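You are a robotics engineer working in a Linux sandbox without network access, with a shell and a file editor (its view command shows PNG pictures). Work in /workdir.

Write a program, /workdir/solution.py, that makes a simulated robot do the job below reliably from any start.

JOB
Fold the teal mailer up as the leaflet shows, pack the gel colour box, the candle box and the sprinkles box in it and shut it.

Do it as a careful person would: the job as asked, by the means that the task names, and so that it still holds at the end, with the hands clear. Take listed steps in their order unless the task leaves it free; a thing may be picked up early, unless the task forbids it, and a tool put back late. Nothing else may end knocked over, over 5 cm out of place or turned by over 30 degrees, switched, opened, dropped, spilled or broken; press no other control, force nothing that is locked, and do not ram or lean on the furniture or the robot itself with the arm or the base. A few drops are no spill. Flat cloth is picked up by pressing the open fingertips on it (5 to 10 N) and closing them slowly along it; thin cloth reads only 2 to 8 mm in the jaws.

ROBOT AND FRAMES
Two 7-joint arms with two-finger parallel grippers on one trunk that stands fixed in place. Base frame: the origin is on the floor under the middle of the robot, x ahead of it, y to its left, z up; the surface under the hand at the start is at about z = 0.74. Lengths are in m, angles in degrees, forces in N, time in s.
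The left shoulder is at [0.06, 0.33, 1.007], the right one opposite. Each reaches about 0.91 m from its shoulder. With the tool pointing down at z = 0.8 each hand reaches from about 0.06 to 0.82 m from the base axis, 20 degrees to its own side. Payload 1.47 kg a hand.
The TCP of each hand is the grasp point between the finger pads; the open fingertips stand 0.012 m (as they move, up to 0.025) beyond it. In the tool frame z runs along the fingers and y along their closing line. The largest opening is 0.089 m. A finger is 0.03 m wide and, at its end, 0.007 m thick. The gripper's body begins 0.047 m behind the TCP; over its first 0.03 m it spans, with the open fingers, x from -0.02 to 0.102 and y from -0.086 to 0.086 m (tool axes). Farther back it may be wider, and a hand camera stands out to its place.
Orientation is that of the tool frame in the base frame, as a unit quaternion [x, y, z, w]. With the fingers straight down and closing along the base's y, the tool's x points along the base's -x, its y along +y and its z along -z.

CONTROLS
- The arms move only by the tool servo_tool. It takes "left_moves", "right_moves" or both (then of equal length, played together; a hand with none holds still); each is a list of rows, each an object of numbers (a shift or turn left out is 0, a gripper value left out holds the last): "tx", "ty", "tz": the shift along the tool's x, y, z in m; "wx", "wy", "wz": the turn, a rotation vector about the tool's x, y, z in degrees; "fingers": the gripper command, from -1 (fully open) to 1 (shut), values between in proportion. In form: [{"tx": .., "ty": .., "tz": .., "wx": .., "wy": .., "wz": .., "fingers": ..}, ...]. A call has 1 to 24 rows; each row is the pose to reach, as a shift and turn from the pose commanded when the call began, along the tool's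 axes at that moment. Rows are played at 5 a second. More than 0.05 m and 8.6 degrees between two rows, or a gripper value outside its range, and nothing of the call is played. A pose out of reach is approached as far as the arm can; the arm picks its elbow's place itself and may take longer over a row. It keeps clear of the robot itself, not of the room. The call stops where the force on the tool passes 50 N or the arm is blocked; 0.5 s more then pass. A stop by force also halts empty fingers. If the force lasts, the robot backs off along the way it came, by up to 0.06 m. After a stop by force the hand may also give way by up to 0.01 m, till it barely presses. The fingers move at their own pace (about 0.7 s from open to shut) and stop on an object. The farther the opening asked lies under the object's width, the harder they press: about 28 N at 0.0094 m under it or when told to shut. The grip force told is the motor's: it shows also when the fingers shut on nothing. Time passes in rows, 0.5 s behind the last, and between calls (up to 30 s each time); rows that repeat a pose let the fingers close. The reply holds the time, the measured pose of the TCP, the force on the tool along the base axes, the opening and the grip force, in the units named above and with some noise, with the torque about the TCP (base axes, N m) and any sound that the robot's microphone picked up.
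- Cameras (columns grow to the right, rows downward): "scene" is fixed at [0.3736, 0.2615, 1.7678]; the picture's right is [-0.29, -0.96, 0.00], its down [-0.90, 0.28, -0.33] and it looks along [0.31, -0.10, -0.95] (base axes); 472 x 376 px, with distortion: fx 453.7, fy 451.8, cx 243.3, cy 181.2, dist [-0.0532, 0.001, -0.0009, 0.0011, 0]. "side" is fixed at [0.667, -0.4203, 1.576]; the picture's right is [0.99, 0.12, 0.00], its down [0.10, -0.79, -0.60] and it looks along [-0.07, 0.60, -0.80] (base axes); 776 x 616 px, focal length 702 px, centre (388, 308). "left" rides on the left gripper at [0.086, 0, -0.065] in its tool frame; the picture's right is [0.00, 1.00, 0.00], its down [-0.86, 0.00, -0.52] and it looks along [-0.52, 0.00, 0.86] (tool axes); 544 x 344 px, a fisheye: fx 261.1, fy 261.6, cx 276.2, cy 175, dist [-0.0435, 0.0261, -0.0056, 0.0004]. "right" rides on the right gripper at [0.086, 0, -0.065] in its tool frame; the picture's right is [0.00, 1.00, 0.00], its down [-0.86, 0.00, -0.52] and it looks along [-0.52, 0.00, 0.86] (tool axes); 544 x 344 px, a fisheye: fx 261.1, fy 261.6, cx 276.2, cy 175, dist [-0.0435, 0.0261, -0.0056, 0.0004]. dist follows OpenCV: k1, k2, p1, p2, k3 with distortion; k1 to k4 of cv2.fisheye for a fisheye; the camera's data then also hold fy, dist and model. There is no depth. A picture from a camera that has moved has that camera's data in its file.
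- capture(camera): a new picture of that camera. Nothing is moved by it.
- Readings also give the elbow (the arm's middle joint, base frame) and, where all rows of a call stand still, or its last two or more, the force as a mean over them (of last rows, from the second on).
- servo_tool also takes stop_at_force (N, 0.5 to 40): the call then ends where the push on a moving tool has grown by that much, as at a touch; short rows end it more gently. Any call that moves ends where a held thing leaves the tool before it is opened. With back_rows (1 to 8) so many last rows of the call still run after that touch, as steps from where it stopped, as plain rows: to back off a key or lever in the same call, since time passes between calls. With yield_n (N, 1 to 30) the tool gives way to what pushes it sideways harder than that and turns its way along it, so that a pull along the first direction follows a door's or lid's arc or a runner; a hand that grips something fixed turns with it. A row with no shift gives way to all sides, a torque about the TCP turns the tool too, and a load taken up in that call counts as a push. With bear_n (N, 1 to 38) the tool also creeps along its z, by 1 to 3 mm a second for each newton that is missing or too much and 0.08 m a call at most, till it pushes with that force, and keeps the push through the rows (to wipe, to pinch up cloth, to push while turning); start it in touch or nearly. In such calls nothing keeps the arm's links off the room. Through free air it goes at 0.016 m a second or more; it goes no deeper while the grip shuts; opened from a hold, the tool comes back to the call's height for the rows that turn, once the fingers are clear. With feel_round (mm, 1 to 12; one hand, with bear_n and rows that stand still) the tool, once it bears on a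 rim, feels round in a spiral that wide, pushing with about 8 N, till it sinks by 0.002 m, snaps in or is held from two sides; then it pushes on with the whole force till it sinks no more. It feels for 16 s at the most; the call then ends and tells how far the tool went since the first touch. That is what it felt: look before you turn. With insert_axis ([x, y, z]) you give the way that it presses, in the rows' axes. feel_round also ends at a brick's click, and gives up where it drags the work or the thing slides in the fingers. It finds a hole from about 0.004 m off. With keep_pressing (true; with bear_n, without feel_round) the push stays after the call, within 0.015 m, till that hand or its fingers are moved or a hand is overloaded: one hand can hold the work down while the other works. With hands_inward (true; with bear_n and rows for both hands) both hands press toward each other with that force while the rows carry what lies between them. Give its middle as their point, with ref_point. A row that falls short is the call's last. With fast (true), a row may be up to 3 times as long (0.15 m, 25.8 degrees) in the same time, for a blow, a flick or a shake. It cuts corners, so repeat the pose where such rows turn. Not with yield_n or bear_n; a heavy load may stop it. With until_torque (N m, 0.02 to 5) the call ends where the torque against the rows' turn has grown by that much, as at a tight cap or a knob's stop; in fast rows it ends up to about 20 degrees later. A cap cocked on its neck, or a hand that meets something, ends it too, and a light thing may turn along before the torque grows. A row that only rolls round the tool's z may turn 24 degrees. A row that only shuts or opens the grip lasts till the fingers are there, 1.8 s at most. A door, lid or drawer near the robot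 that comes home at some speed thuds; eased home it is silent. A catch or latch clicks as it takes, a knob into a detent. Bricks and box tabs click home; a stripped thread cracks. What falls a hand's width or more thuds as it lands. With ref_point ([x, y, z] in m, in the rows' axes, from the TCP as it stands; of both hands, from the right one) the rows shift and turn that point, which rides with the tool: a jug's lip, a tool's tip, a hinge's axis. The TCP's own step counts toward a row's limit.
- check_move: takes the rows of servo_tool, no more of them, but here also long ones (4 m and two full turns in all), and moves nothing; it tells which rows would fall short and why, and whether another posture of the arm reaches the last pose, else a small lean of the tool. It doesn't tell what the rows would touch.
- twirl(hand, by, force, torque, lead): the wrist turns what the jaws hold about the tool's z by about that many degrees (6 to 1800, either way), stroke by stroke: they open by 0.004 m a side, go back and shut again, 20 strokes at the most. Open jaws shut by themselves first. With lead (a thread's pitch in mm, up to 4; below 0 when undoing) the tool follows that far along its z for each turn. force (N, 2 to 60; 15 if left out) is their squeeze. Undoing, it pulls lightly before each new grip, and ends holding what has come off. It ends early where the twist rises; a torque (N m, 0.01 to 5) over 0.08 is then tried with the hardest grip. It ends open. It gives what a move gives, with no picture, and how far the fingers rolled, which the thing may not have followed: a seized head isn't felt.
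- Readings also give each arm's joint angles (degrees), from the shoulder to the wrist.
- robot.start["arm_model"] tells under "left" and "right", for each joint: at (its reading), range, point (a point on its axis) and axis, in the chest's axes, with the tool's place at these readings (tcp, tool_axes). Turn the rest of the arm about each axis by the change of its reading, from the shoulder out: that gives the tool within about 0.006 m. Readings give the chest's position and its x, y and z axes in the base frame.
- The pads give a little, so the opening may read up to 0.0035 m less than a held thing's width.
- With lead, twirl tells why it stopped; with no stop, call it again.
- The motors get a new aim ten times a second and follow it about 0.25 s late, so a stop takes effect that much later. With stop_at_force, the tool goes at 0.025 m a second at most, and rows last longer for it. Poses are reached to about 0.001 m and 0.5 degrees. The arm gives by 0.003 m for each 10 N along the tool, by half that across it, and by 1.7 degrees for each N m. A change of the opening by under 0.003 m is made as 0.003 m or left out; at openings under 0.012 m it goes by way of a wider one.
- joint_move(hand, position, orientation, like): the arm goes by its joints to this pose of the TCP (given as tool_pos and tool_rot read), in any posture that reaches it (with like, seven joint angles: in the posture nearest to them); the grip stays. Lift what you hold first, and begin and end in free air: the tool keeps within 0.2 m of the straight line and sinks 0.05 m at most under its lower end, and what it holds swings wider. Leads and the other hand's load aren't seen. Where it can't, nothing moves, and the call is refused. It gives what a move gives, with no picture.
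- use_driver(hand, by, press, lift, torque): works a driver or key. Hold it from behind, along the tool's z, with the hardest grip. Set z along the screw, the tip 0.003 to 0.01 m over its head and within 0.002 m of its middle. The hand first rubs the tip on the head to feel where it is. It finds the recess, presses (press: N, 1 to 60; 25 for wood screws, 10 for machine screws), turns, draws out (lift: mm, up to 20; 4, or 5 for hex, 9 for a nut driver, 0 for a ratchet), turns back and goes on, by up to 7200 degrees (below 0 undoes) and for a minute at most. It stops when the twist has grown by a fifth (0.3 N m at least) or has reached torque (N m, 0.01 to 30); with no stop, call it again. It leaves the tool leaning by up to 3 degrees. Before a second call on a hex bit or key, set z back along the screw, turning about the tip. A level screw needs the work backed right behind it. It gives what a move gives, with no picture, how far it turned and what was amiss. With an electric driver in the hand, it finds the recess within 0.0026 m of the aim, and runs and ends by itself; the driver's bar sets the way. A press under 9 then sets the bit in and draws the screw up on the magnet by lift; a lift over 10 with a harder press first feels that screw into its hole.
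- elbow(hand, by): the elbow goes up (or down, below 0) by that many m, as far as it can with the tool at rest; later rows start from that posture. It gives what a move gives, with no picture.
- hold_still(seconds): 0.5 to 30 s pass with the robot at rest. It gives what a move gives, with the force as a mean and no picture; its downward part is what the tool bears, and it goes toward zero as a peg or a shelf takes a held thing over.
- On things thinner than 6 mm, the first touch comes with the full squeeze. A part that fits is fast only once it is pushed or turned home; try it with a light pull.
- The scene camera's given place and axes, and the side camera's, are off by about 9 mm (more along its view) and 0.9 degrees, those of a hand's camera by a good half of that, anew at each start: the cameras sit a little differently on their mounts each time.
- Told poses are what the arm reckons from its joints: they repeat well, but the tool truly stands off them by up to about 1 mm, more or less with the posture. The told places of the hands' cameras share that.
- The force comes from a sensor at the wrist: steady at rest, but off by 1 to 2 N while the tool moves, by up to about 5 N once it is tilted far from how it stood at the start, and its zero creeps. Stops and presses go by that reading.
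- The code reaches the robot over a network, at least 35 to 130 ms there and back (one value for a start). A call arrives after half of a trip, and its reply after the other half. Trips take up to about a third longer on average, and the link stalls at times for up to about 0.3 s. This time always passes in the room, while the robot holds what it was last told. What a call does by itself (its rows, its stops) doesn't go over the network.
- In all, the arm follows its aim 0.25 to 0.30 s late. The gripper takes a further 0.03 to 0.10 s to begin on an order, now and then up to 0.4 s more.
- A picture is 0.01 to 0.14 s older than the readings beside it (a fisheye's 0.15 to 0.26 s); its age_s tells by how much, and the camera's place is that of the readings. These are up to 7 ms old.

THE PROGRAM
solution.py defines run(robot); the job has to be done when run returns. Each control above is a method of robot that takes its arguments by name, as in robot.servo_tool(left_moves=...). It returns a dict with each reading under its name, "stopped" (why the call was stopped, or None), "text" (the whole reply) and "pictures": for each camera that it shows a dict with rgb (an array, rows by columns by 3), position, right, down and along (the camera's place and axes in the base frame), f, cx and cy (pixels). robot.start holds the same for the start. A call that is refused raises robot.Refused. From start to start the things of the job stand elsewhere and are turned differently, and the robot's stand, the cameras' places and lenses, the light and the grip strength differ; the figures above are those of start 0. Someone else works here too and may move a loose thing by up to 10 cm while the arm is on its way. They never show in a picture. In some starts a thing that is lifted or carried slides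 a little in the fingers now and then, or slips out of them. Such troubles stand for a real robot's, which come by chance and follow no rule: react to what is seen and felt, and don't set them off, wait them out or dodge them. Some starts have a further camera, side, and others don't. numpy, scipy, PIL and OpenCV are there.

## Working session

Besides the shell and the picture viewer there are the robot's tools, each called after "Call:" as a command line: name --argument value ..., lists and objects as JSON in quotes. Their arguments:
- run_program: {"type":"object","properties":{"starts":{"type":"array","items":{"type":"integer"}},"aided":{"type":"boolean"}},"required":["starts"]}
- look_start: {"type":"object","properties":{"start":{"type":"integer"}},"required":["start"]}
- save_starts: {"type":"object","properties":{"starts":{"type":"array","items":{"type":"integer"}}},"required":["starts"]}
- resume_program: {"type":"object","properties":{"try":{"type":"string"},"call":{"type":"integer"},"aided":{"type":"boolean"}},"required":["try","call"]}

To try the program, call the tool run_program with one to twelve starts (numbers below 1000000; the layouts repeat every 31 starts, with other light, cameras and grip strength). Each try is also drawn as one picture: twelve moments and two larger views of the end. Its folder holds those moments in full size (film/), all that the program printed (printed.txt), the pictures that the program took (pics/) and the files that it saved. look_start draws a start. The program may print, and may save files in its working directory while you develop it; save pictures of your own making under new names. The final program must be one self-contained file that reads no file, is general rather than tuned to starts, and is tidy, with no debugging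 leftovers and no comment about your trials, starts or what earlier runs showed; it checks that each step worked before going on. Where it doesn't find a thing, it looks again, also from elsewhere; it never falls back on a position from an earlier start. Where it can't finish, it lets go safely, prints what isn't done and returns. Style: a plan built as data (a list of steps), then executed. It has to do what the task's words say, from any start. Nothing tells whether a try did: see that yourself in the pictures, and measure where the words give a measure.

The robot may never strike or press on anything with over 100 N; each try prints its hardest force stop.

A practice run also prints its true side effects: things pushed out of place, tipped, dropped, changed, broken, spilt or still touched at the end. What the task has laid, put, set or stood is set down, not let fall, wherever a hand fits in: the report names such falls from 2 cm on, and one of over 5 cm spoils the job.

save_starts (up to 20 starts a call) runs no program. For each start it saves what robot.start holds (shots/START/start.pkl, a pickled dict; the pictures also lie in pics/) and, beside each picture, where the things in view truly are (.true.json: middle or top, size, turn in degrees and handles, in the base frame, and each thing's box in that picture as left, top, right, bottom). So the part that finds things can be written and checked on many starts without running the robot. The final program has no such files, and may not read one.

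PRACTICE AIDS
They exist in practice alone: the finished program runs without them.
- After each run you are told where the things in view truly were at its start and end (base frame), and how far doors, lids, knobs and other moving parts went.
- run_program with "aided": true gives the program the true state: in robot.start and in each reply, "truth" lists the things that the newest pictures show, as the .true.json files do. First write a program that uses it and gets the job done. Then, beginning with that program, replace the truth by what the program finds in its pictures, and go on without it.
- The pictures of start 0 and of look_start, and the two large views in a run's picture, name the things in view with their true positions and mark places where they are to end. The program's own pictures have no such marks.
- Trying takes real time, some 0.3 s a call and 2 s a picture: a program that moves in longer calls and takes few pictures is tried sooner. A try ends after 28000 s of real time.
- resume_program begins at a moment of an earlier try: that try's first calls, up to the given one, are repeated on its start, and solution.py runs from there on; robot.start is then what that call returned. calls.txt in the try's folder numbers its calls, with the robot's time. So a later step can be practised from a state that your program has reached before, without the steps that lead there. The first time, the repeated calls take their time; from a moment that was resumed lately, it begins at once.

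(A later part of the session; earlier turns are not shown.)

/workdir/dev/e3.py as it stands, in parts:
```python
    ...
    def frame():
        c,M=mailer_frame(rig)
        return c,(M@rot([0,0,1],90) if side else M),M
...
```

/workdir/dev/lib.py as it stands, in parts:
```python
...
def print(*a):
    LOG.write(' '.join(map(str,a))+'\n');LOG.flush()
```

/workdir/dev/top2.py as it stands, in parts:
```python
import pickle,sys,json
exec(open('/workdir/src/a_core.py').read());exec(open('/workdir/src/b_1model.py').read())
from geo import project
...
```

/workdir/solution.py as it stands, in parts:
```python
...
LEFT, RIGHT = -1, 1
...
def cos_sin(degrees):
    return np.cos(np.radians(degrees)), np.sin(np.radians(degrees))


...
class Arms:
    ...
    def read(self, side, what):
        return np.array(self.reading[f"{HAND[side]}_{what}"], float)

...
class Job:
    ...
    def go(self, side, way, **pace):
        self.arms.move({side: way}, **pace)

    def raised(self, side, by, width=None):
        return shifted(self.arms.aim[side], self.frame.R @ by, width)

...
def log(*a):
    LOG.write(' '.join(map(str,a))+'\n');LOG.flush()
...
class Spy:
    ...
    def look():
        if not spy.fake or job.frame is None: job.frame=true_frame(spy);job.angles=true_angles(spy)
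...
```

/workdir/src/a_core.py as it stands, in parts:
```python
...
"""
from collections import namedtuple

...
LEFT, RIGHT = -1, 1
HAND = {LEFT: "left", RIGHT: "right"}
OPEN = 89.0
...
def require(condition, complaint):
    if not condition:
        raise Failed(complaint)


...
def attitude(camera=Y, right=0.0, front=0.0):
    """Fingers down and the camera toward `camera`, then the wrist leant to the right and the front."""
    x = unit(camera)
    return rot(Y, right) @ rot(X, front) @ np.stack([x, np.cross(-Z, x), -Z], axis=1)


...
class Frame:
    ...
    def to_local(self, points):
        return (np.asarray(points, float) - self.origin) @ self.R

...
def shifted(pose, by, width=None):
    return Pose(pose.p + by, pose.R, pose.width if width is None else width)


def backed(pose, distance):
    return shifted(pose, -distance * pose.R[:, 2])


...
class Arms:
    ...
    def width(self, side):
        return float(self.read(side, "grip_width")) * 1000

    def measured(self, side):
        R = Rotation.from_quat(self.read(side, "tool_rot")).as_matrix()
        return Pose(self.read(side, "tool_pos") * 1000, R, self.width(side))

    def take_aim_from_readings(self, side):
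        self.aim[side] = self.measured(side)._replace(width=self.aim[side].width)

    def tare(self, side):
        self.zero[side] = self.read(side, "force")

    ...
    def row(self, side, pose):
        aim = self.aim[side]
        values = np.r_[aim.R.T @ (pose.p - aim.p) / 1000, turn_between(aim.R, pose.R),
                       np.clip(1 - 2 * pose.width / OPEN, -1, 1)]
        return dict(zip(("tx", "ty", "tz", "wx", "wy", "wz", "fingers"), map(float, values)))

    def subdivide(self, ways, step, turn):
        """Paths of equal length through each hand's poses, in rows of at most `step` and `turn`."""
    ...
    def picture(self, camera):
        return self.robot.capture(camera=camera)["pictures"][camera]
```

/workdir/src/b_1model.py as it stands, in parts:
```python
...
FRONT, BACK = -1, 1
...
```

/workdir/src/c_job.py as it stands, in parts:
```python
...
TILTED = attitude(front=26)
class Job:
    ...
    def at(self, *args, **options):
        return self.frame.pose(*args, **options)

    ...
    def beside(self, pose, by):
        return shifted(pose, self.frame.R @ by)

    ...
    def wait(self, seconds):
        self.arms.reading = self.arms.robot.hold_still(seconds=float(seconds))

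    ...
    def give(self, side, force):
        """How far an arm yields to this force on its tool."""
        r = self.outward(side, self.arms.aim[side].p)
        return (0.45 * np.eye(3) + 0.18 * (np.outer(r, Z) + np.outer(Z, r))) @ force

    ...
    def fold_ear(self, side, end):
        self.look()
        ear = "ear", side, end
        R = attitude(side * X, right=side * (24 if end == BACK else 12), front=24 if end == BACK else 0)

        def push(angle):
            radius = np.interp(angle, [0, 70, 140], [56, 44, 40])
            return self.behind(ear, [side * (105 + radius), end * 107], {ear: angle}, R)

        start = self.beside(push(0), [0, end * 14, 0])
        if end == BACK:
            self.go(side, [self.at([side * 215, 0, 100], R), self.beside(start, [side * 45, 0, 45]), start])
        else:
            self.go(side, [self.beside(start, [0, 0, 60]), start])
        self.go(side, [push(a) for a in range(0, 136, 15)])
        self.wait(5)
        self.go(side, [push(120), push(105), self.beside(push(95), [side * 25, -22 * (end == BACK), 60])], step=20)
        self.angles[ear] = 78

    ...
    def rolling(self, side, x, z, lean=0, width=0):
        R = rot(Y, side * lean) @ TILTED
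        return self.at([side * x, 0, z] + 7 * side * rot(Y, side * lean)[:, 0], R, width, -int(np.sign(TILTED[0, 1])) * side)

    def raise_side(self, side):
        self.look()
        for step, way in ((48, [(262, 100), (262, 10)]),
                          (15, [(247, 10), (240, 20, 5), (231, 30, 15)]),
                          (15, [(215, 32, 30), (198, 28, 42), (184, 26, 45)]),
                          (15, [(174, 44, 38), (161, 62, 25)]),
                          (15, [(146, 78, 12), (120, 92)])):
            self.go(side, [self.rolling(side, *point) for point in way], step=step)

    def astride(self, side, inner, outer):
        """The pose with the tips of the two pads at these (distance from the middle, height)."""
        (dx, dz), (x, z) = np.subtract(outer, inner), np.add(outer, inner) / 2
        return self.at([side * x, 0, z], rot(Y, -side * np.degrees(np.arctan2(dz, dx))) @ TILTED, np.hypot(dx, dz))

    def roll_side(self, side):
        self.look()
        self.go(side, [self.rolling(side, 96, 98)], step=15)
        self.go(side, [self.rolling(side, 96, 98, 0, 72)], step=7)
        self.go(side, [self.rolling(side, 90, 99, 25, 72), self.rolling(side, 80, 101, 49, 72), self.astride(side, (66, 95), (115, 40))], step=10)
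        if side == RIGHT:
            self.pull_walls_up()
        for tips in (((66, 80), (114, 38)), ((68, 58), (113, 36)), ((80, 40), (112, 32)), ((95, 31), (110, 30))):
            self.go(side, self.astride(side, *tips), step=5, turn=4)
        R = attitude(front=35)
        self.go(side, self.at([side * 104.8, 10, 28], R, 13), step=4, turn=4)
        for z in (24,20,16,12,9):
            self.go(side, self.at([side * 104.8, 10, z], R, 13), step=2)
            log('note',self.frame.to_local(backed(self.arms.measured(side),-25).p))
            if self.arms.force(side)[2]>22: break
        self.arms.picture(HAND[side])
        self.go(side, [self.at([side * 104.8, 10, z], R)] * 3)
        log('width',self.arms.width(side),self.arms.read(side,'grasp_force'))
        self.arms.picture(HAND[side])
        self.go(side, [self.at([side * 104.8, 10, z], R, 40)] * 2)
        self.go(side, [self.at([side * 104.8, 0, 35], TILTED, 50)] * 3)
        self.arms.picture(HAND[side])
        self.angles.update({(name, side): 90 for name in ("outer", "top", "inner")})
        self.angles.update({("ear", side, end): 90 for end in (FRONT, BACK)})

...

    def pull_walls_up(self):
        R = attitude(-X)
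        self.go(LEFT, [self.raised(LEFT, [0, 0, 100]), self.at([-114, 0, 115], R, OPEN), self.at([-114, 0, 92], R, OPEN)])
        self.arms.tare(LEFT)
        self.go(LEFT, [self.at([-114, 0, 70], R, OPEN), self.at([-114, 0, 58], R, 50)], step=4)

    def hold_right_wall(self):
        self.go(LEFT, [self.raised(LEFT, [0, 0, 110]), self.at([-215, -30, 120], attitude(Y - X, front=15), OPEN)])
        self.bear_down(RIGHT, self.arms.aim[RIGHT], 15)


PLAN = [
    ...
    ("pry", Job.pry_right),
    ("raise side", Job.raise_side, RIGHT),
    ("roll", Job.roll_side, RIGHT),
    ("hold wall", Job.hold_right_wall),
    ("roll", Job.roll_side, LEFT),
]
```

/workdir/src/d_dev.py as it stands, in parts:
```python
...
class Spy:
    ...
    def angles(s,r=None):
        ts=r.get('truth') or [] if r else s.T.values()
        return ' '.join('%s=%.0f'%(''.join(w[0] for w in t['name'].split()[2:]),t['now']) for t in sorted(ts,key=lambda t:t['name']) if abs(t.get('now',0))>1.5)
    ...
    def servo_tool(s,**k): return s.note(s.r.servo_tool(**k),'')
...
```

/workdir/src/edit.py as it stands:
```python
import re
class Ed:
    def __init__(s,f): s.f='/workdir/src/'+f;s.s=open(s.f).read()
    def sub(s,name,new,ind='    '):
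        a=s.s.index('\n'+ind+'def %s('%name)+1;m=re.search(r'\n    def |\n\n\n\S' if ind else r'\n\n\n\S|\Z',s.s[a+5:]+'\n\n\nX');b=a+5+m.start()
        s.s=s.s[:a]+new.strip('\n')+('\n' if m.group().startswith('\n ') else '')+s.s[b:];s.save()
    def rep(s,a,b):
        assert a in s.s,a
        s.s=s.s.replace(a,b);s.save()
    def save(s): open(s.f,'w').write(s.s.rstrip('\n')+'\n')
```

View /workdir/v/a.png

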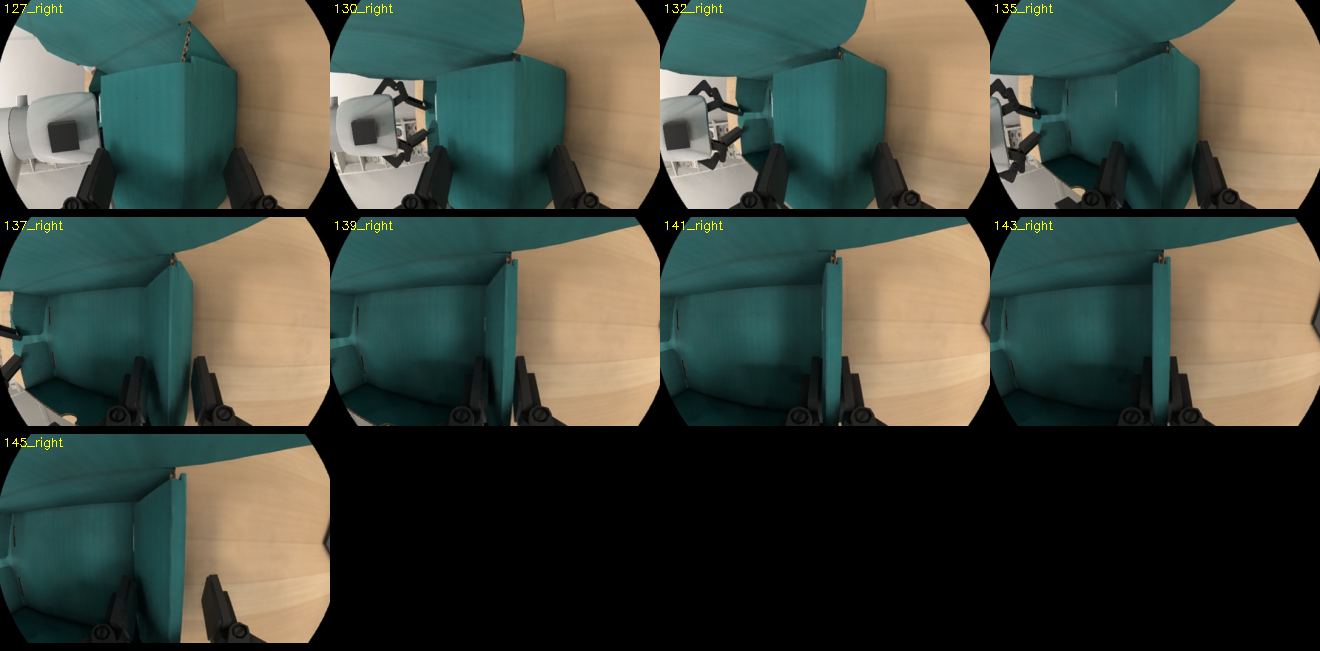

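```bash
cd /workdir/runs; python3 - <<'EOF'
import pickle
for r in ('030_start14','023_start14'):
    D=pickle.load(open(r+'/data.pkl','rb'))
    for i,d in enumerate(D):
        if d[2].get('stopped'):
            print(repr(d[2]['stopped']));print(d[2]['text'][:700]);print(list(d[2].keys()))
            for j in (i-1,i,i+1):
                if 'right_tool_pos' in D[j][2]: print(D[j][0],D[j][2]['right_tool_pos'],D[j][3][1][0],D[j][2]['right_force'])
EOF
```

```text
'stopped in row 7 (left hand): the held thing left the tool; the commanded pose is now the measured one'
clock: 244.5
left_tool_pos: [0.469, 0.2797, 0.8165]
left_tool_rot: [0.694, 0.72, -0.006, -0.002]
left_force: [-0.4, 0.9, 4.5]
left_ft_torque: [-0.04, 0.02, -0.01]
left_grip_width: 0.0524
left_grasp_force: 0.0
left_joint angles: [-5.1, 4.5, 12.0, 139.5, -0.9, 36.8, 99.7]
left_elbow: [0.1349, 0.3261, 1.295]
right_tool_pos: [0.4725, 0.0619, 0.818]
right_tool_rot: [0.891, -0.074, 0.199, -0.402]
right_force: [-0.1, -1.3, 0.8]
right_ft_torque: [0.17, -0.04, 0.02]
right_grip_width: 0.0749
right_grasp_force: 0.7
right_joint angles: [55.8, 36.9, -28.3, 133.1, -40.9, -51.3, 95.2]
right_elbow: [0.2001, -0.1681, 1.2128]
left joints allow a turn about the tool's z of: [280.0, -70.0]
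chest position: [-0.0
['stopped', 'text', 'clock', 'left_tool_pos', 'left_tool_rot', 'left_force', 'left_ft_torque', 'left_grip_width', 'left_grasp_force', 'left_joint angles', 'left_elbow', 'right_tool_pos', 'right_tool_rot', 'right_force', 'right_ft_torque', 'right_grip_width', 'right_grasp_force', 'right_joint angles', 'right_elbow', "left joints allow a turn about the tool's z of", 'chest position', 'chest axes', 'stopped in row 7 (left hand)', 'truth']
104 [0.4726, 0.0619, 0.8179] [472.35416913  61.41161189 817.90253104] [-0.4, -1.3, 0.9]
105 [0.4725, 0.0619, 0.818] [472.35416913  61.41161189 817.90253104] [-0.1, -1.3, 0.8]
'stopped in row 3 (left hand): the held thing left the tool; the commanded pose is now the measured one'
clock: 249.5
left_tool_pos: [0.4665, 0.2797, 0.893]
left_tool_rot: [0.694, 0.72, -0.006, -0.002]
left_force: [0.0, 0.2, -0.1]
left_ft_torque: [-0.04, -0.02, 0.01]
left_grip_width: 0.0384
left_grasp_force: 0.0
left_joint angles: [-5.0, -5.4, 11.7, 135.7, 1.9, 50.3, 97.5]
left_elbow: [0.0838, 0.321, 1.3041]
right_tool_pos: [0.4694, 0.0593, 0.792]
right_tool_rot: [0.973, 0.018, 0.229, -0.005]
right_force: [-0.7, 0.4, 0.1]
right_ft_torque: [-0.08, -0.09, -0.04]
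right_grip_width: 0.003
right_grasp_force: 26.0
right_joint angles: [56.0, 25.5, -10.8, 120.8, -43.6, 20.0, 84.4]
right_elbow: [0.165, -0.1921, 1.2491]
left joints allow a turn about the tool's z of: [270.0, -80.0]
chest position: [-0.000
['stopped', 'text', 'clock', 'left_tool_pos', 'left_tool_rot', 'left_force', 'left_ft_torque', 'left_grip_width', 'left_grasp_force', 'left_joint angles', 'left_elbow', 'right_tool_pos', 'right_tool_rot', 'right_force', 'right_ft_torque', 'right_grip_width', 'right_grasp_force', 'right_joint angles', 'right_elbow', "left joints allow a turn about the tool's z of", 'chest position', 'chest axes', 'stopped in row 3 (left hand)', 'truth']
112 [0.4694, 0.0593, 0.792] [470.38361643  57.49424342 789.76756932] [-0.7, 0.4, 0.1]
```

```bash
cd /workdir/src; cat > /tmp/p.py <<'EOF'
from edit import Ed
e=Ed('a_core.py')
e.sub('move','''
    def move(self, ways, step=48.0, turn=8.4, carrying=False):
        """Take each hand in `ways` through its pose or list of poses, all in time with each other.

        Card that slides off the fingers stops a call as a lost load does; unless `carrying`, the move goes on.
        """
        ways = {side: way if isinstance(way, list) else [way] for side, way in ways.items()}
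        while all(ways.values()):
            paths = self.subdivide(ways, step, turn)
            self.reading = self.robot.servo_tool(
                **{HAND[side] + "_moves": [self.row(side, pose) for pose in path[:20]] for side, path in paths.items()})
            self.heard += self.reading["text"]
            self.aim.update({side: path[:20][-1] for side, path in paths.items()})
            stopped, played = self.reading["stopped"], 20
            if stopped or "out of reach" in self.reading["text"]:
                for side in HAND if stopped else ways:
                    self.take_aim_from_readings(side)
                slid_off = re.search(r"row (\\d+).*held thing left", stopped or "")
                require(slid_off and not carrying, stopped or "a pose is out of reach")
                played = int(slid_off.group(1)) - 1
            ways = {side: path[played:] for side, path in paths.items()}
''')
e.rep('from collections import namedtuple','import re\nfrom collections import namedtuple')
EOF
PYTHONPATH=. python3 /tmp/p.py; ./mk "14,16,offset=94"
```

```text
(no output)
```

Call:
resume_program --try "022_start14" --call 94 --aided true

```text
start 14: the program ran to its end; ended at 267 s after 29 calls; force stops 0; side effects: prize box left front ear is still touched; prize box left back ear is still touched; prize box right inner is still touched; picture: runs/031_start14/film.png
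truly, at the start (base frame, m): teal mailer middle [0.506, 0.13, 0.741], turned -87.0 degrees; gel colour box middle [0.45, -0.387, 0.757], turned 148.0 degrees; teal mailer inside top [0.51, 0.13, 0.743], turned -87.0 degrees; candle box middle [0.552, -0.234, 0.757], turned 149.0 degrees; sprinkles box middle [0.501, -0.31, 0.758], turned 142.0 degrees; black slate board middle [0.501, -0.31, 0.744], turned 146.0 degrees; teal mailer front wall middle [0.406, 0.124, 0.741], turned to 0.0 degrees (shut 90.0, open 0.0); teal mailer right front ear middle [0.415, -0.011, 0.741], turned to -0.0 degrees (shut 90.0, open 0.0); teal mailer right outer wall middle [0.515, -0.012, 0.741], turned to 0.0 degrees (shut 90.0, open 0.0); teal mailer back wall middle [0.607, 0.136, 0.741], turned to -0.0 degrees (shut 90.0, open 0.0); teal mailer left front ear middle [0.399, 0.259, 0.741], turned to -0.0 degrees (shut 90.0, open 0.0); teal mailer right wall top middle [0.517, -0.05, 0.741], turned to 0.0 degrees (shut 90.0, open 0.0); teal mailer left outer wall middle [0.498, 0.272, 0.741], turned to 0.0 degrees (shut 90.0, open 0.0); teal mailer right back ear middle [0.613, 0.001, 0.741], turned to 0.0 degrees (shut 90.0, open 0.0); teal mailer right inner wall middle [0.519, -0.086, 0.741], turned to 0.0 degrees (shut 90.0, open 0.0); teal mailer left wall top middle [0.495, 0.309, 0.741], turned to 0.0 degrees (shut 90.0, open 0.0)
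truly, at the end (base frame, m): teal mailer middle [0.481, 0.161, 0.741], turned -87.0 degrees; gel colour box middle [0.45, -0.387, 0.757], turned 148.0 degrees; teal mailer inside top [0.485, 0.162, 0.743], turned -87.0 degrees; candle box middle [0.552, -0.234, 0.757], turned 149.0 degrees; sprinkles box middle [0.501, -0.31, 0.758], turned 142.0 degrees; teal mailer right wall top middle [0.486, 0.054, 0.812], turned to 50.4 degrees (shut 90.0, open 0.0); teal mailer right inner wall middle [0.485, 0.074, 0.785], turned to 99.8 degrees (shut 90.0, open 0.0); teal mailer right outer wall middle [0.486, 0.052, 0.776], turned to 88.1 degrees (shut 90.0, open 0.0); teal mailer right front ear middle [0.45, 0.055, 0.774], turned to 89.5 degrees (shut 90.0, open 0.0); teal mailer right back ear middle [0.526, 0.058, 0.777], turned to 89.3 degrees (shut 90.0, open 0.0); teal mailer left front ear middle [0.438, 0.273, 0.774], turned to 73.2 degrees (shut 90.0, open 0.0); teal mailer left back ear middle [0.517, 0.277, 0.777], turned to 73.0 degrees (shut 90.0, open 0.0); teal mailer left outer wall middle [0.474, 0.304, 0.742], turned to 0.1 degrees (shut 90.0, open 0.0); teal mailer left lid wing middle [0.557, 0.288, 0.875], turned to -1.1 degrees (shut 90.0, open 0.0); teal mailer left wall top middle [0.472, 0.341, 0.742], turned to 3.6 degrees (shut 90.0, open 0.0); teal mailer front wall middle [0.415, 0.158, 0.775], turned to 90.0 degrees (shut 90.0, open 0.0)
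truly, parts that move: teal mailer front wall turns from 90 (shut) to 0 (open) degrees: 0 at the start, 0 to 91.1 on the way, 90 at the end; teal mailer right front ear turns from 90 (shut) to 0 (open) degrees: -0 at the start, -0 to 90.1 on the way, 89.5 at the end; teal mailer right outer wall turns from 90 (shut) to 0 (open) degrees: 0 at the start, 0 to 90.4 on the way, 88.1 at the end; teal mailer back wall turns from 90 (shut) to 0 (open) degrees: -0 at the start, -0 to 66.4 on the way, 66.4 at the end; teal mailer left front ear turns from 90 (shut) to 0 (open) degrees: -0 at the start, -0 to 79 on the way, 73.2 at the end; teal mailer right wall top turns from 90 (shut) to 0 (open) degrees: 0 at the start, 0 to 70.4 on the way, 50.4 at the end; teal mailer left outer wall turns from 90 (shut) to 0 (open) degrees: 0 at the start, 0 to 0.1 on the way, 0.1 at the end; teal mailer right back ear turns from 90 (shut) to 0 (open) degrees: 0 at the start, 0 to 90.1 on the way, 89.3 at the end
```

```bash
cd /workdir/src; ./lg 031_start14 105 150
```

```text
#105 t246 pull_walls_up:4 m477,164,741/-89/0 lbe=77 rfe=90 L -1,0,4 R 1,0,0 stopped in row 7 (left hand): the held thing left the tool; the commanded pose is now the meas
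#106 t247 pull_walls_up:4 lbe=78 lfe=79 L -1,0,4 R 1,0,0
#107 t248 roll_side:8 m477,165,741/-89/0 rbe=90 riw=78 row=90 rwt=13 L -1,0,4 R 1,1,1
#108 t249 roll_side:8 fw=91 riw=105 rwt=16 L -1,-1,4 R 1,-1,1
#109 t251 roll_side:8 m477,164,741/-89/0 lfe=78 riw=127 rwt=19 L -1,0,4 R -2,0,3
#110 t252 roll_side:8 m477,163,741/-89/0 lbe=77 lfe=77 riw=125 rwt=38 L -1,0,4 R -4,0,5
#111 t254 roll_side:10 m483,163,741/-87/0 lbe=76 lfe=75 riw=123 rwt=50 L -1,0,5 R -1,-3,7
#112 t256 roll_side:12 m483,162,741/-87/0 lfe=74 riw=122 rwt=52 L -1,0,3 R -1,-1,1 stopped in row 2 (right hand): the held thing left the tool; the commanded pose is now 
#113 t257 roll_side:12 fw=90 L -1,0,3 R 0,-3,4
note [104.5 10.2 26. ]
#114 t258 roll_side:12 lbe=75 riw=121 rwt=53 L -1,0,3 R 2,-5,11
note [104.1 10.1 25.6]
#115 t259 roll_side:12 riw=120 rwt=54 L -1,0,3 R 5,-6,17
note [103.9 10.1 25.2]
#116 t260 roll_side:12 riw=115 rwt=59 L -1,0,3 R 7,-8,24
note [103.8 10.2 24.8]
#118 t261 roll_side:16 m482,163,741/-86/0 lbe=76 lfe=75 riw=118 rwt=61 L -1,-1,4 R 8,-8,26
width 9.9 27.4
#120 t264 roll_side:19 lbe=74 lfe=74 riw=90 rwt=70 L -1,0,4 R 5,-6,21
#121 t266 roll_side:20 m481,161,741/-87/0 lbe=73 lfe=73 rbe=89 riw=100 row=88 rwt=50 L -1,0,4 R -1,-1,0
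```

```bash
cd /workdir/src; sed -n '116,120p' ../runs/031_start14/calls.txt | cut -c1-150; cat > x.py <<'EOF'
def tabs(job,s='right'):
    T=job.spy.T;a=np.cumsum([T['teal mailer %s %s'%(s,k)]['now'] for k in('outer wall','wall top','inner wall')])
    p=np.array([108.3,1.5])+sum(l*np.array(cos_sin(x)) for l,x in zip((67.9,6.9,69.9),a))
    log('note tab',p,a,'w %.1f %.0f'%(job.arms.reading[s+'_grip_width']*1000,job.arms.reading[s+'_grasp_force']))
def exp(j):
    j.look();j.arms.aim[RIGHT]=j.arms.aim[RIGHT]._replace(width=0)
    for by,w in((-3,0),(-3,0),(0,0),(0,5),(0,8),(0,8),(0,0),(0,11),(0,0),(0,16),(20,30)):
        j.go(RIGHT,[j.raised(RIGHT,[0,0,by],w)]*4,step=3);tabs(j)
PLAN=[('exp',exp)]
EOF
./mk "0,None,offset=118"; cat x.py >> ../solution.py
```

```text
116 259.8 s servo_tool
117 259.9 s capture
118 261.4 s servo_tool
119 261.4 s capture
120 264.2 s servo_tool
```

Call:
resume_program --try "031_start14" --call 118 --aided true

```text
start 14: the program ran to its end; ended at 280 s after 12 calls; force stops 0; side effects: prize box left front ear is still touched; prize box left back ear is still touched; prize box right roll is still touched; prize box right inner is still touched; picture: runs/032_start14/film.png
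truly, at the start (base frame, m): teal mailer middle [0.506, 0.13, 0.741], turned -87.0 degrees; gel colour box middle [0.45, -0.387, 0.757], turned 148.0 degrees; teal mailer inside top [0.51, 0.13, 0.743], turned -87.0 degrees; candle box middle [0.552, -0.234, 0.757], turned 149.0 degrees; sprinkles box middle [0.501, -0.31, 0.758], turned 142.0 degrees; black slate board middle [0.501, -0.31, 0.744], turned 146.0 degrees; teal mailer front wall middle [0.406, 0.124, 0.741], turned to 0.0 degrees (shut 90.0, open 0.0); teal mailer right front ear middle [0.415, -0.011, 0.741], turned to -0.0 degrees (shut 90.0, open 0.0); teal mailer right outer wall middle [0.515, -0.012, 0.741], turned to 0.0 degrees (shut 90.0, open 0.0); teal mailer back wall middle [0.607, 0.136, 0.741], turned to -0.0 degrees (shut 90.0, open 0.0); teal mailer left front ear middle [0.399, 0.259, 0.741], turned to -0.0 degrees (shut 90.0, open 0.0); teal mailer right wall top middle [0.517, -0.05, 0.741], turned to 0.0 degrees (shut 90.0, open 0.0); teal mailer left outer wall middle [0.498, 0.272, 0.741], turned to 0.0 degrees (shut 90.0, open 0.0); teal mailer right back ear middle [0.613, 0.001, 0.741], turned to 0.0 degrees (shut 90.0, open 0.0); teal mailer right inner wall middle [0.519, -0.086, 0.741], turned to 0.0 degrees (shut 90.0, open 0.0); teal mailer left wall top middle [0.495, 0.309, 0.741], turned to 0.0 degrees (shut 90.0, open 0.0)
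truly, at the end (base frame, m): teal mailer middle [0.483, 0.163, 0.741], turned -87.0 degrees; gel colour box middle [0.45, -0.387, 0.757], turned 148.0 degrees; teal mailer inside top [0.487, 0.163, 0.743], turned -87.0 degrees; candle box middle [0.552, -0.234, 0.757], turned 149.0 degrees; sprinkles box middle [0.501, -0.31, 0.758], turned 142.0 degrees; teal mailer right inner wall middle [0.488, 0.068, 0.78], turned to 105.0 degrees (shut 90.0, open 0.0); teal mailer right outer wall middle [0.489, 0.054, 0.776], turned to 89.2 degrees (shut 90.0, open 0.0); teal mailer right front ear middle [0.452, 0.056, 0.774], turned to 89.6 degrees (shut 90.0, open 0.0); teal mailer right wall top middle [0.489, 0.057, 0.811], turned to 60.9 degrees (shut 90.0, open 0.0); teal mailer right back ear middle [0.529, 0.06, 0.777], turned to 89.5 degrees (shut 90.0, open 0.0); teal mailer left front ear middle [0.439, 0.273, 0.774], turned to 74.2 degrees (shut 90.0, open 0.0); teal mailer left back ear middle [0.517, 0.278, 0.777], turned to 74.3 degrees (shut 90.0, open 0.0); teal mailer left outer wall middle [0.474, 0.305, 0.742], turned to 0.0 degrees (shut 90.0, open 0.0); teal mailer left lid wing middle [0.558, 0.29, 0.875], turned to -1.1 degrees (shut 90.0, open 0.0); teal mailer left wall top middle [0.472, 0.342, 0.742], turned to 3.6 degrees (shut 90.0, open 0.0); teal mailer front wall middle [0.416, 0.159, 0.775], turned to 90.1 degrees (shut 90.0, open 0.0)
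truly, parts that move: teal mailer front wall turns from 90 (shut) to 0 (open) degrees: 0 at the start, 0 to 91.1 on the way, 90.1 at the end; teal mailer right front ear turns from 90 (shut) to 0 (open) degrees: -0 at the start, -0 to 90 on the way, 89.6 at the end; teal mailer right outer wall turns from 90 (shut) to 0 (open) degrees: 0 at the start, 0 to 90.4 on the way, 89.2 at the end; teal mailer back wall turns from 90 (shut) to 0 (open) degrees: -0 at the start, -0 to 66.4 on the way, 66.4 at the end; teal mailer left front ear turns from 90 (shut) to 0 (open) degrees: -0 at the start, -0 to 79 on the way, 74.2 at the end; teal mailer right wall top turns from 90 (shut) to 0 (open) degrees: 0 at the start, 0 to 61.6 on the way, 60.9 at the end; teal mailer left outer wall turns from 90 (shut) to 0 (open) degrees: 0 at the start, 0 to 0 on the way, 0 at the end; teal mailer right back ear turns from 90 (shut) to 0 (open) degrees: 0 at the start, 0 to 90.1 on the way, 89.5 at the end
```

```bash
cd /workdir/src; ./lg 032_start14 105 150
```

```text
#119 t263 exp:3 m482,163,741/-86/0 fw=90 lbe=76 lfe=75 lwt=4 rbe=90 rfe=90 riw=118 row=90 rwt=61 L -1,0,3 R 9,-10,32
note tab [101.8 2.8] [ 90.3 151.5 269.9] w 9.9 28
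#120 t264 exp:3 L -1,0,3 R 12,-11,38
note tab [101.9 2.8] [ 90.3 151.7 270. ] w 9.9 28
#121 t266 exp:3 m483,163,741/-86/0 rwt=62 L -1,0,3 R 11,-11,38
note tab [101.9 2.8] [ 90.3 151.8 270. ] w 9.5 28
#122 t268 exp:3 lbe=75 L 0,0,4 R 0,-1,1
note tab [101.9 2.7] [ 90.3 151.9 270. ] w 9.5 12
#123 t270 exp:3 lfe=74 L -1,0,4 R -1,-1,1
note tab [101.9 2.8] [ 90.3 151.8 270. ] w 9.1 4
#124 t271 exp:3 rwt=61 L -1,0,4 R -1,-1,1
note tab [101.9 2.8] [ 90.3 151.7 270. ] w 9.1 4
#125 t273 exp:3 m483,163,742/-86/0 riw=119 L -1,0,4 R 1,-3,3
note tab [101.9 2.8] [ 90.3 151.3 270. ] w 9.1 28
#126 t274 exp:3 m483,163,741/-86/0 lbe=74 riw=120 rwt=57 L -1,0,4 R -2,-1,3
note tab [98.6 3.3] [ 90.3 147.2 267.1] w 11.8 1
#127 t276 exp:3 riw=121 rwt=59 L -1,0,4 R -1,-2,3
note tab [101.8 3. ] [ 90.4 149.1 269.9] w 9.1 20
#128 t278 exp:3 riw=117 L -1,0,4 R 0,-4,3
note tab [97. 3.2] [ 90.2 149. 265.8] w 16.3 0
#129 t280 exp:3 m483,163,741/-87/0 riw=105 row=89 rwt=61 L -1,0,5 R -1,-2,1
note tab [85.3 5.3] [ 89.2 150.1 255.1] w 31.2 0
```

```bash
cd /workdir/runs; python3 - <<'EOF'
import pickle
for r in ('031_start14','032_start14'):
    D=pickle.load(open(r+'/data.pkl','rb'))
    for d in D:
        if d[0]>110 and 'right_tool_pos' in d[2]: print(d[0],d[2]['right_tool_pos'],d[3][1][0].round(1),d[2]['right_force'],d[2]['right_ft_torque'],d[2]['right_grip_width'],[k for k in d[2] if 'sound' in k or 'hear' in k])
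T=D[5][2]['truth']
for t in T:
    if 'right inner' in t['name'] or 'right wall top' in t['name'] or t['name']=='teal mailer' or 'right outer' in t['name'] or 'right back ear' in t['name']: print(t)
EOF
cd ../src; ./mos 031_start14 2 600 '*right'
```

```text
111 [0.4748, 0.059, 0.7921] [468.7  58.9 792.9] [-3.3, 0.7, 6.6] [-0.05, -0.09, -0.05] 0.0144 []
112 [0.4755, 0.0585, 0.7866] [475.4  58.3 788.4] [-1.2, 1.2, 1.1] [-0.02, -0.13, -0.01] 0.0141 []
113 [0.4755, 0.0586, 0.7865] [475.5  58.5 786.6] [-2.6, -0.5, 4.2] [-0.03, -0.14, 0.0] 0.0141 []
114 [0.4754, 0.059, 0.7861] [475.4  58.3 784.4] [-4.5, -2.6, 11.3] [-0.13, 0.02, -0.02] 0.0141 []
115 [0.4754, 0.0591, 0.7857] [475.4  58.3 780.4] [-5.9, -4.8, 16.9] [-0.17, 0.15, 0.02] 0.0141 []
116 [0.4756, 0.0592, 0.7853] [475.4  58.3 776.4] [-7.7, -6.9, 23.9] [-0.32, 0.34, 0.0] 0.0144 []
118 [0.4761, 0.0577, 0.7845] [475.4  58.3 772.4] [-7.4, -7.8, 26.0] [-0.71, 0.41, 0.09] 0.0099 []
120 [0.4769, 0.0601, 0.7837] [475.8  58.3 771.8] [-6.0, -5.7, 21.1] [0.05, 0.57, 0.21] 0.0403 []
121 [0.4689, 0.058, 0.7959] [476.   58.3 771.5] [-0.7, 1.3, 0.0] [0.04, -0.14, -0.01] 0.0505 []
119 [0.4761, 0.0579, 0.7848] [476.1  57.9 784.8] [-8.9, -9.7, 31.5] [-0.74, 0.52, 0.11] 0.0099 []
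120 [0.4762, 0.058, 0.7847] [476.1  57.9 781.8] [-10.5, -12.3, 37.7] [-0.81, 0.94, 0.3] 0.0099 []
121 [0.4764, 0.0581, 0.7847] [476.1  57.9 778.8] [-10.4, -12.1, 37.6] [-0.8, 0.91, 0.35] 0.0095 []
122 [0.476, 0.0574, 0.7849] [476.1  57.9 778.8] [-1.4, 0.4, 1.2] [-0.09, 0.06, 0.01] 0.0095 []
123 [0.4758, 0.0574, 0.7851] [476.1  57.9 778.8] [-1.3, 0.6, 1.4] [-0.08, -0.02, 0.01] 0.0091 []
124 [0.4758, 0.0573, 0.7849] [476.1  57.9 778.8] [-1.4, 0.6, 1.2] [-0.03, -0.24, -0.03] 0.0091 []
125 [0.4762, 0.0573, 0.7849] [476.1  57.9 778.8] [-3.1, -1.4, 2.9] [-0.2, 0.45, 0.09] 0.0091 []
126 [0.476, 0.058, 0.7858] [476.1  57.9 778.8] [-1.4, 2.0, 2.6] [-0.01, -0.08, -0.03] 0.0118 []
127 [0.476, 0.0569, 0.7854] [476.1  57.9 778.8] [-2.1, 0.8, 2.8] [-0.06, -0.15, 0.07] 0.0091 []
128 [0.476, 0.0569, 0.7852] [476.1  57.9 778.8] [-3.6, 0.2, 3.3] [0.03, -0.13, 0.02] 0.0163 []
129 [0.4753, 0.0588, 0.786] [476.1  57.9 778.8] [-1.7, 1.0, 1.1] [0.01, -0.08, -0.01] 0.0312 []
{'name': 'teal mailer', 'centre': [0.483, 0.163, 0.741], 'size': [0.216, 0.133, 0.003], 'yaw': -86.0, 'tilt': 0, 'foot_top_z': [0.74, 0.743]}
{'name': 'teal mailer right inner wall', 'centre': [0.489, 0.061, 0.779], 'handles': [[0.489, 0.061, 0.753]], 'moves': 'turns', 'axis': [-1.0, -0.06, 0.0], 'pivot': [0.489, 0.061, 0.813], 'now': 118.3, 'shut_open': [90.0, 0.0]}
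{'name': 'teal mailer right outer wall', 'centre': [0.489, 0.055, 0.776], 'moves': 'turns', 'axis': [-1.0, -0.06, 0.0], 'pivot': [0.489, 0.055, 0.741], 'now': 90.3, 'shut_open': [90.0, 0.0]}
{'name': 'teal mailer right wall top', 'centre': [0.489, 0.058, 0.811], 'moves': 'turns', 'axis': [-1.0, -0.06, 0.0], 'pivot': [0.489, 0.055, 0.809], 'now': 61.4, 'shut_open': [90.0, 0.0]}
{'name': 'teal mailer right back ear', 'centre': [0.53, 0.061, 0.778], 'handles': [[0.505, 0.059, 0.777]], 'moves': 'turns', 'axis': [-0.12, -0.01, -0.99], 'pivot': [0.56, 0.063, 0.776], 'now': 90.0, 'shut_open': [90.0, 0.0]}
```

View /workdir/v/a.png

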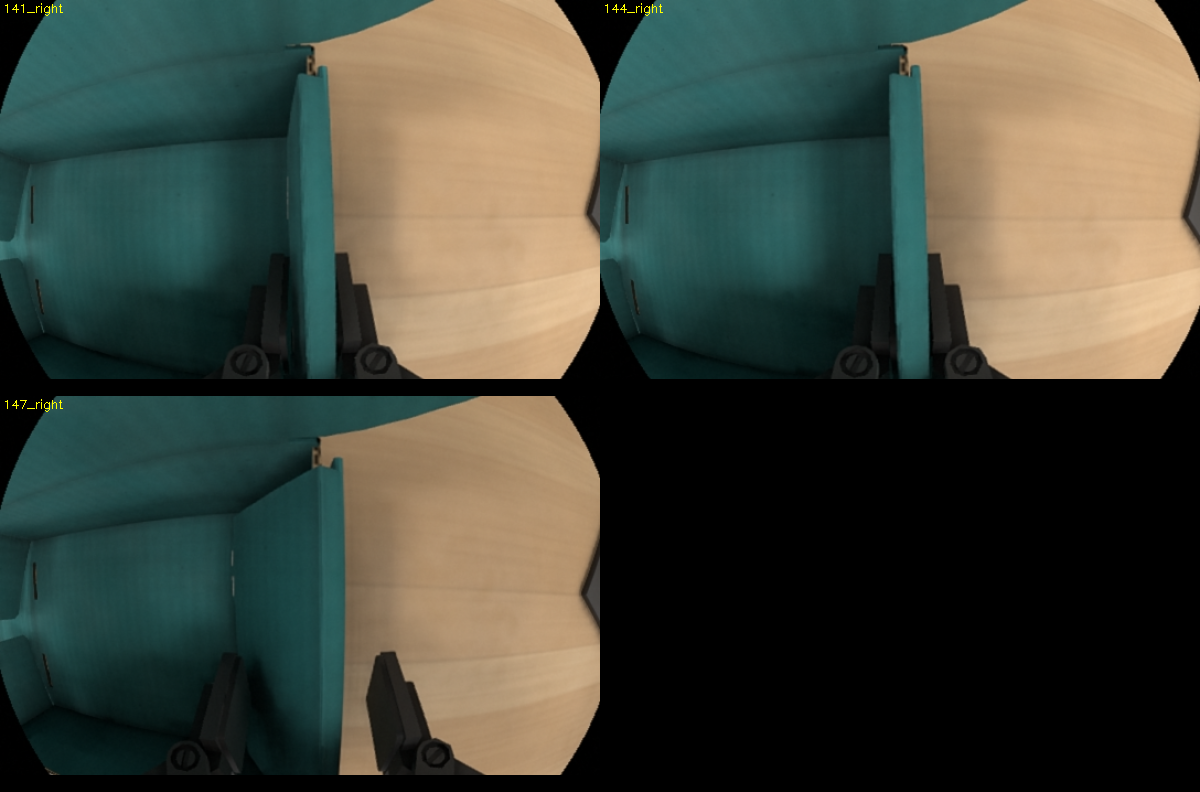

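```bash
cd /workdir/src; python3 - <<'EOF'
s=open('x.py').read()
s=s.replace("((-3,0),(-3,0),(0,0),(0,5),(0,8),(0,8),(0,0),(0,11),(0,0),(0,16),(20,30))","((0,8),(-3,8),(-3,8),(-3,8),(-3,8),(-3,8),(0,8),(0,0),(10,0),(10,16),(0,30))").replace(";tabs(j)",";tabs(j)\n        if not by and w==8 and j.spy.n<120: j.arms.take_aim_from_readings(RIGHT)")
open('x.py','w').write(s)
EOF
./mk "0,None,offset=118"; cat x.py >> ../solution.py
```

```text
(no output)
```

Call:
resume_program --try "031_start14" --call 118 --aided true

```text
start 14: the program ran to its end; ended at 282 s after 13 calls; force stops 0; side effects: prize box left front ear is still touched; prize box left back ear is still touched; picture: runs/033_start14/film.png
truly, at the start (base frame, m): teal mailer middle [0.506, 0.13, 0.741], turned -87.0 degrees; gel colour box middle [0.45, -0.387, 0.757], turned 148.0 degrees; teal mailer inside top [0.51, 0.13, 0.743], turned -87.0 degrees; candle box middle [0.552, -0.234, 0.757], turned 149.0 degrees; sprinkles box middle [0.501, -0.31, 0.758], turned 142.0 degrees; black slate board middle [0.501, -0.31, 0.744], turned 146.0 degrees; teal mailer front wall middle [0.406, 0.124, 0.741], turned to 0.0 degrees (shut 90.0, open 0.0); teal mailer right front ear middle [0.415, -0.011, 0.741], turned to -0.0 degrees (shut 90.0, open 0.0); teal mailer right outer wall middle [0.515, -0.012, 0.741], turned to 0.0 degrees (shut 90.0, open 0.0); teal mailer back wall middle [0.607, 0.136, 0.741], turned to -0.0 degrees (shut 90.0, open 0.0); teal mailer left front ear middle [0.399, 0.259, 0.741], turned to -0.0 degrees (shut 90.0, open 0.0); teal mailer right wall top middle [0.517, -0.05, 0.741], turned to 0.0 degrees (shut 90.0, open 0.0); teal mailer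 left outer wall middle [0.498, 0.272, 0.741], turned to 0.0 degrees (shut 90.0, open 0.0); teal mailer right back ear middle [0.613, 0.001, 0.741], turned to 0.0 degrees (shut 90.0, open 0.0); teal mailer right inner wall middle [0.519, -0.086, 0.741], turned to 0.0 degrees (shut 90.0, open 0.0); teal mailer left wall top middle [0.495, 0.309, 0.741], turned to 0.0 degrees (shut 90.0, open 0.0)
truly, at the end (base frame, m): teal mailer middle [0.482, 0.163, 0.741], turned -87.0 degrees; gel colour box middle [0.45, -0.387, 0.757], turned 148.0 degrees; teal mailer inside top [0.486, 0.164, 0.743], turned -87.0 degrees; candle box middle [0.552, -0.234, 0.757], turned 149.0 degrees; sprinkles box middle [0.501, -0.31, 0.758], turned 142.0 degrees; teal mailer right inner wall middle [0.488, 0.062, 0.777], turned to 94.8 degrees (shut 90.0, open 0.0); teal mailer right outer wall middle [0.489, 0.055, 0.776], turned to 89.6 degrees (shut 90.0, open 0.0); teal mailer right wall top middle [0.488, 0.058, 0.81], turned to 84.6 degrees (shut 90.0, open 0.0); teal mailer right front ear middle [0.452, 0.056, 0.774], turned to 89.6 degrees (shut 90.0, open 0.0); teal mailer right back ear middle [0.527, 0.061, 0.776], turned to 89.6 degrees (shut 90.0, open 0.0); teal mailer left front ear middle [0.438, 0.274, 0.774], turned to 74.0 degrees (shut 90.0, open 0.0); teal mailer left back ear middle [0.515, 0.279, 0.776], turned to 73.2 degrees (shut 90.0, open 0.0); teal mailer left outer wall middle [0.474, 0.306, 0.742], turned to 0.0 degrees (shut 90.0, open 0.0); teal mailer left lid wing middle [0.55, 0.29, 0.875], turned to -1.1 degrees (shut 90.0, open 0.0); teal mailer left wall top middle [0.472, 0.343, 0.742], turned to 3.6 degrees (shut 90.0, open 0.0); teal mailer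 front wall middle [0.416, 0.16, 0.775], turned to 90.1 degrees (shut 90.0, open 0.0)
truly, parts that move: teal mailer front wall turns from 90 (shut) to 0 (open) degrees: 0 at the start, 0 to 90.3 on the way, 90.1 at the end; teal mailer right front ear turns from 90 (shut) to 0 (open) degrees: -0 at the start, -0 to 90 on the way, 89.6 at the end; teal mailer right outer wall turns from 90 (shut) to 0 (open) degrees: 0 at the start, 0 to 90.3 on the way, 89.6 at the end; teal mailer back wall turns from 90 (shut) to 0 (open) degrees: -0 at the start, -0 to -0 on the way, -0 at the end; teal mailer left front ear turns from 90 (shut) to 0 (open) degrees: -0 at the start, -0 to 74.9 on the way, 74 at the end; teal mailer right wall top turns from 90 (shut) to 0 (open) degrees: 0 at the start, 0 to 85.7 on the way, 84.6 at the end; teal mailer left outer wall turns from 90 (shut) to 0 (open) degrees: 0 at the start, 0 to 0 on the way, 0 at the end; teal mailer right back ear turns from 90 (shut) to 0 (open) degrees: 0 at the start, 0 to 90 on the way, 89.6 at the end
```

```bash
cd /workdir/src; ./lg 033_start14 105 150
```

```text
#119 t264 exp:3 m482,163,741/-86/0 fw=90 lbe=75 lfe=74 lwt=4 rbe=90 rfe=90 riw=118 row=90 rwt=61 L -1,0,4 R 0,-1,2
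note tab [101.8 2.8] [ 90.3 151.4 269.9] w 9.5 4
#120 t265 exp:3 lfe=75 riw=112 rwt=68 L -1,0,4 R 9,-9,29
note tab [101.2 2.1] [ 90.3 157.9 269.7] w 10.3 8
#121 t266 exp:3 riw=104 rwt=76 L -1,0,4 R 10,-10,33
note tab [100.8 1.2] [ 90.3 166.1 269.6] w 10.6 9
#122 t268 exp:3 m483,164,741/-86/0 lbe=74 lfe=74 riw=95 rwt=85 L -1,0,3 R 1,-4,4 heard: click, click stopped in row 4 (right hand): the held thing left the tool; the comm
#123 t270 exp:3 L -1,0,3 R 3,-3,14
note tab [101.8 0.1] [ 89.8 175. 270.1] w 10.3 6
#124 t271 exp:3 L -1,0,2 R 5,-5,19
note tab [101.8 0.1] [ 90.2 175.4 270.5] w 9.9 6
#125 t272 exp:3 L -1,0,2 R 5,-6,23
note tab [101.8 0. ] [ 90.3 175.5 270.6] w 9.9 6
#126 t274 exp:3 L -1,0,3 R 6,-6,23
note tab [101.8 0. ] [ 90.3 175.5 270.6] w 9.9 7
#127 t276 exp:3 rwt=86 L -1,0,2 R 6,-6,23
note tab [101.9 0. ] [ 90.2 175.7 270.6] w 10.3 28
#128 t278 exp:3 m483,164,742/-86/0 L -1,0,3 R 1,0,5
note tab [102. 0.] [ 90. 175.7 270.5] w 9.9 28
#129 t280 exp:3 m482,163,741/-87/0 lbe=73 rwt=85 L -1,0,3 R -1,-1,0
note tab [100.7 0.2] [ 89.6 174.2 269. ] w 16.3 0
#130 t282 exp:3 L -1,0,3 R 0,-2,0
note tab [100.7 0.2] [ 89.6 174.2 269. ] w 29.6 0
```

```bash
cd /workdir/src; cat > /tmp/p.py <<'EOF'
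from edit import Ed
e=Ed('c_job.py')
e.sub('roll_side','''
    def roll_side(self, side):
        self.look()
        self.go(side, [self.astride(side, *tips) for tips in (
            ((66, 80), (114, 38)), ((68, 58), (113, 36)), ((80, 40), (112, 32)), ((97, 26), (111, 26)))], step=6, turn=5)
        home = self.at([side * 104.8, 0, 15], TILTED, 8)
        self.go(side, [shifted(home, 7 * Z)] * 2)
        log('width',self.arms.width(side),self.arms.read(side,'grasp_force'))
        self.arms.tare(side)
        self.arms.heard = ""
        for force in (18, 26, 32, 38, 44):
            self.go(side, [shifted(home, -self.give(side, force * Z))] * 3, step=4)
            log('note',self.frame.to_local(backed(self.arms.measured(side),-25).p))
            if "click" in self.arms.heard or np.linalg.norm(self.arms.force(side)) > 38:
                break
        require("click" in self.arms.heard, "the tabs did not click")
        self.angles.update({(name, side): 90 for name in ("outer", "top", "inner")})
        self.angles.update({("ear", side, end): 90 for end in (FRONT, BACK)})
''')
e.sub('raise_side','''
    def raise_side(self, side):
        self.look()
        for step, way in ((48, [(262, 100), (262, 10)]),
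                          (15, [(247, 10), (240, 20, 5), (231, 30, 15), (215, 32, 30), (198, 28, 42), (184, 26, 45)]),
                          (15, [(174, 44, 38), (161, 62, 25)]),
                          (15, [(146, 78, 12), (120, 92), (96, 98)]),
                          (8, [(96, 98, 0, 72), (90, 99, 25, 72), (80, 101, 49, 72)])):
            self.go(side, [self.rolling(side, *point) for point in way], step=step)
        self.go(side, self.astride(side, (66, 95), (115, 40)), step=8)
''')
e.sub('pull_walls_up','''
    def pull_walls_up(self):
        R = attitude(-X)
        self.go(LEFT, [self.raised(LEFT, [0, 0, 100]), self.at([-108, 4, 115], R, OPEN), self.at([-108, 4, 92], R, OPEN)])
        self.arms.picture('left')
        self.go(LEFT, [self.at([-108, 4, 70], R, OPEN)], step=5)
        self.arms.picture('left')
        self.go(LEFT, [self.at([-108, -2, 58], R, 50)], step=4)
        self.arms.picture('left')
''')
e.sub('hold_right_wall','''
    def hold_right_wall(self):
        self.go(RIGHT, [shifted(self.at([104.8, 0, 15], TILTED), -self.give(RIGHT, 22 * Z))] * 2, step=5)
        self.go(LEFT, [self.raised(LEFT, [0, 0, 60], OPEN), self.at([-215, -30, 120], attitude(Y - X, front=15))])
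''')
e.rep('''    ("raise side", Job.raise_side, RIGHT),''','''    ("raise side", Job.raise_side, RIGHT),
    ("pull", Job.pull_walls_up),''')
e.rep('''    ("roll", Job.roll_side, LEFT),''','''    ("raise side", Job.raise_side, LEFT),
    ("roll", Job.roll_side, LEFT),''')
e.rep('''range(0, 136, 15)])
        self.wait(5)
        self.go(side, [push(120), push(105), self.beside(push(95)''','''range(0, 151, 15)])
        self.wait(3)
        self.go(side, [push(135), push(115), self.beside(push(100)''')
EOF
PYTHONPATH=. python3 /tmp/p.py; ./mk "8,None,offset=55"
```

```text
(no output)
```

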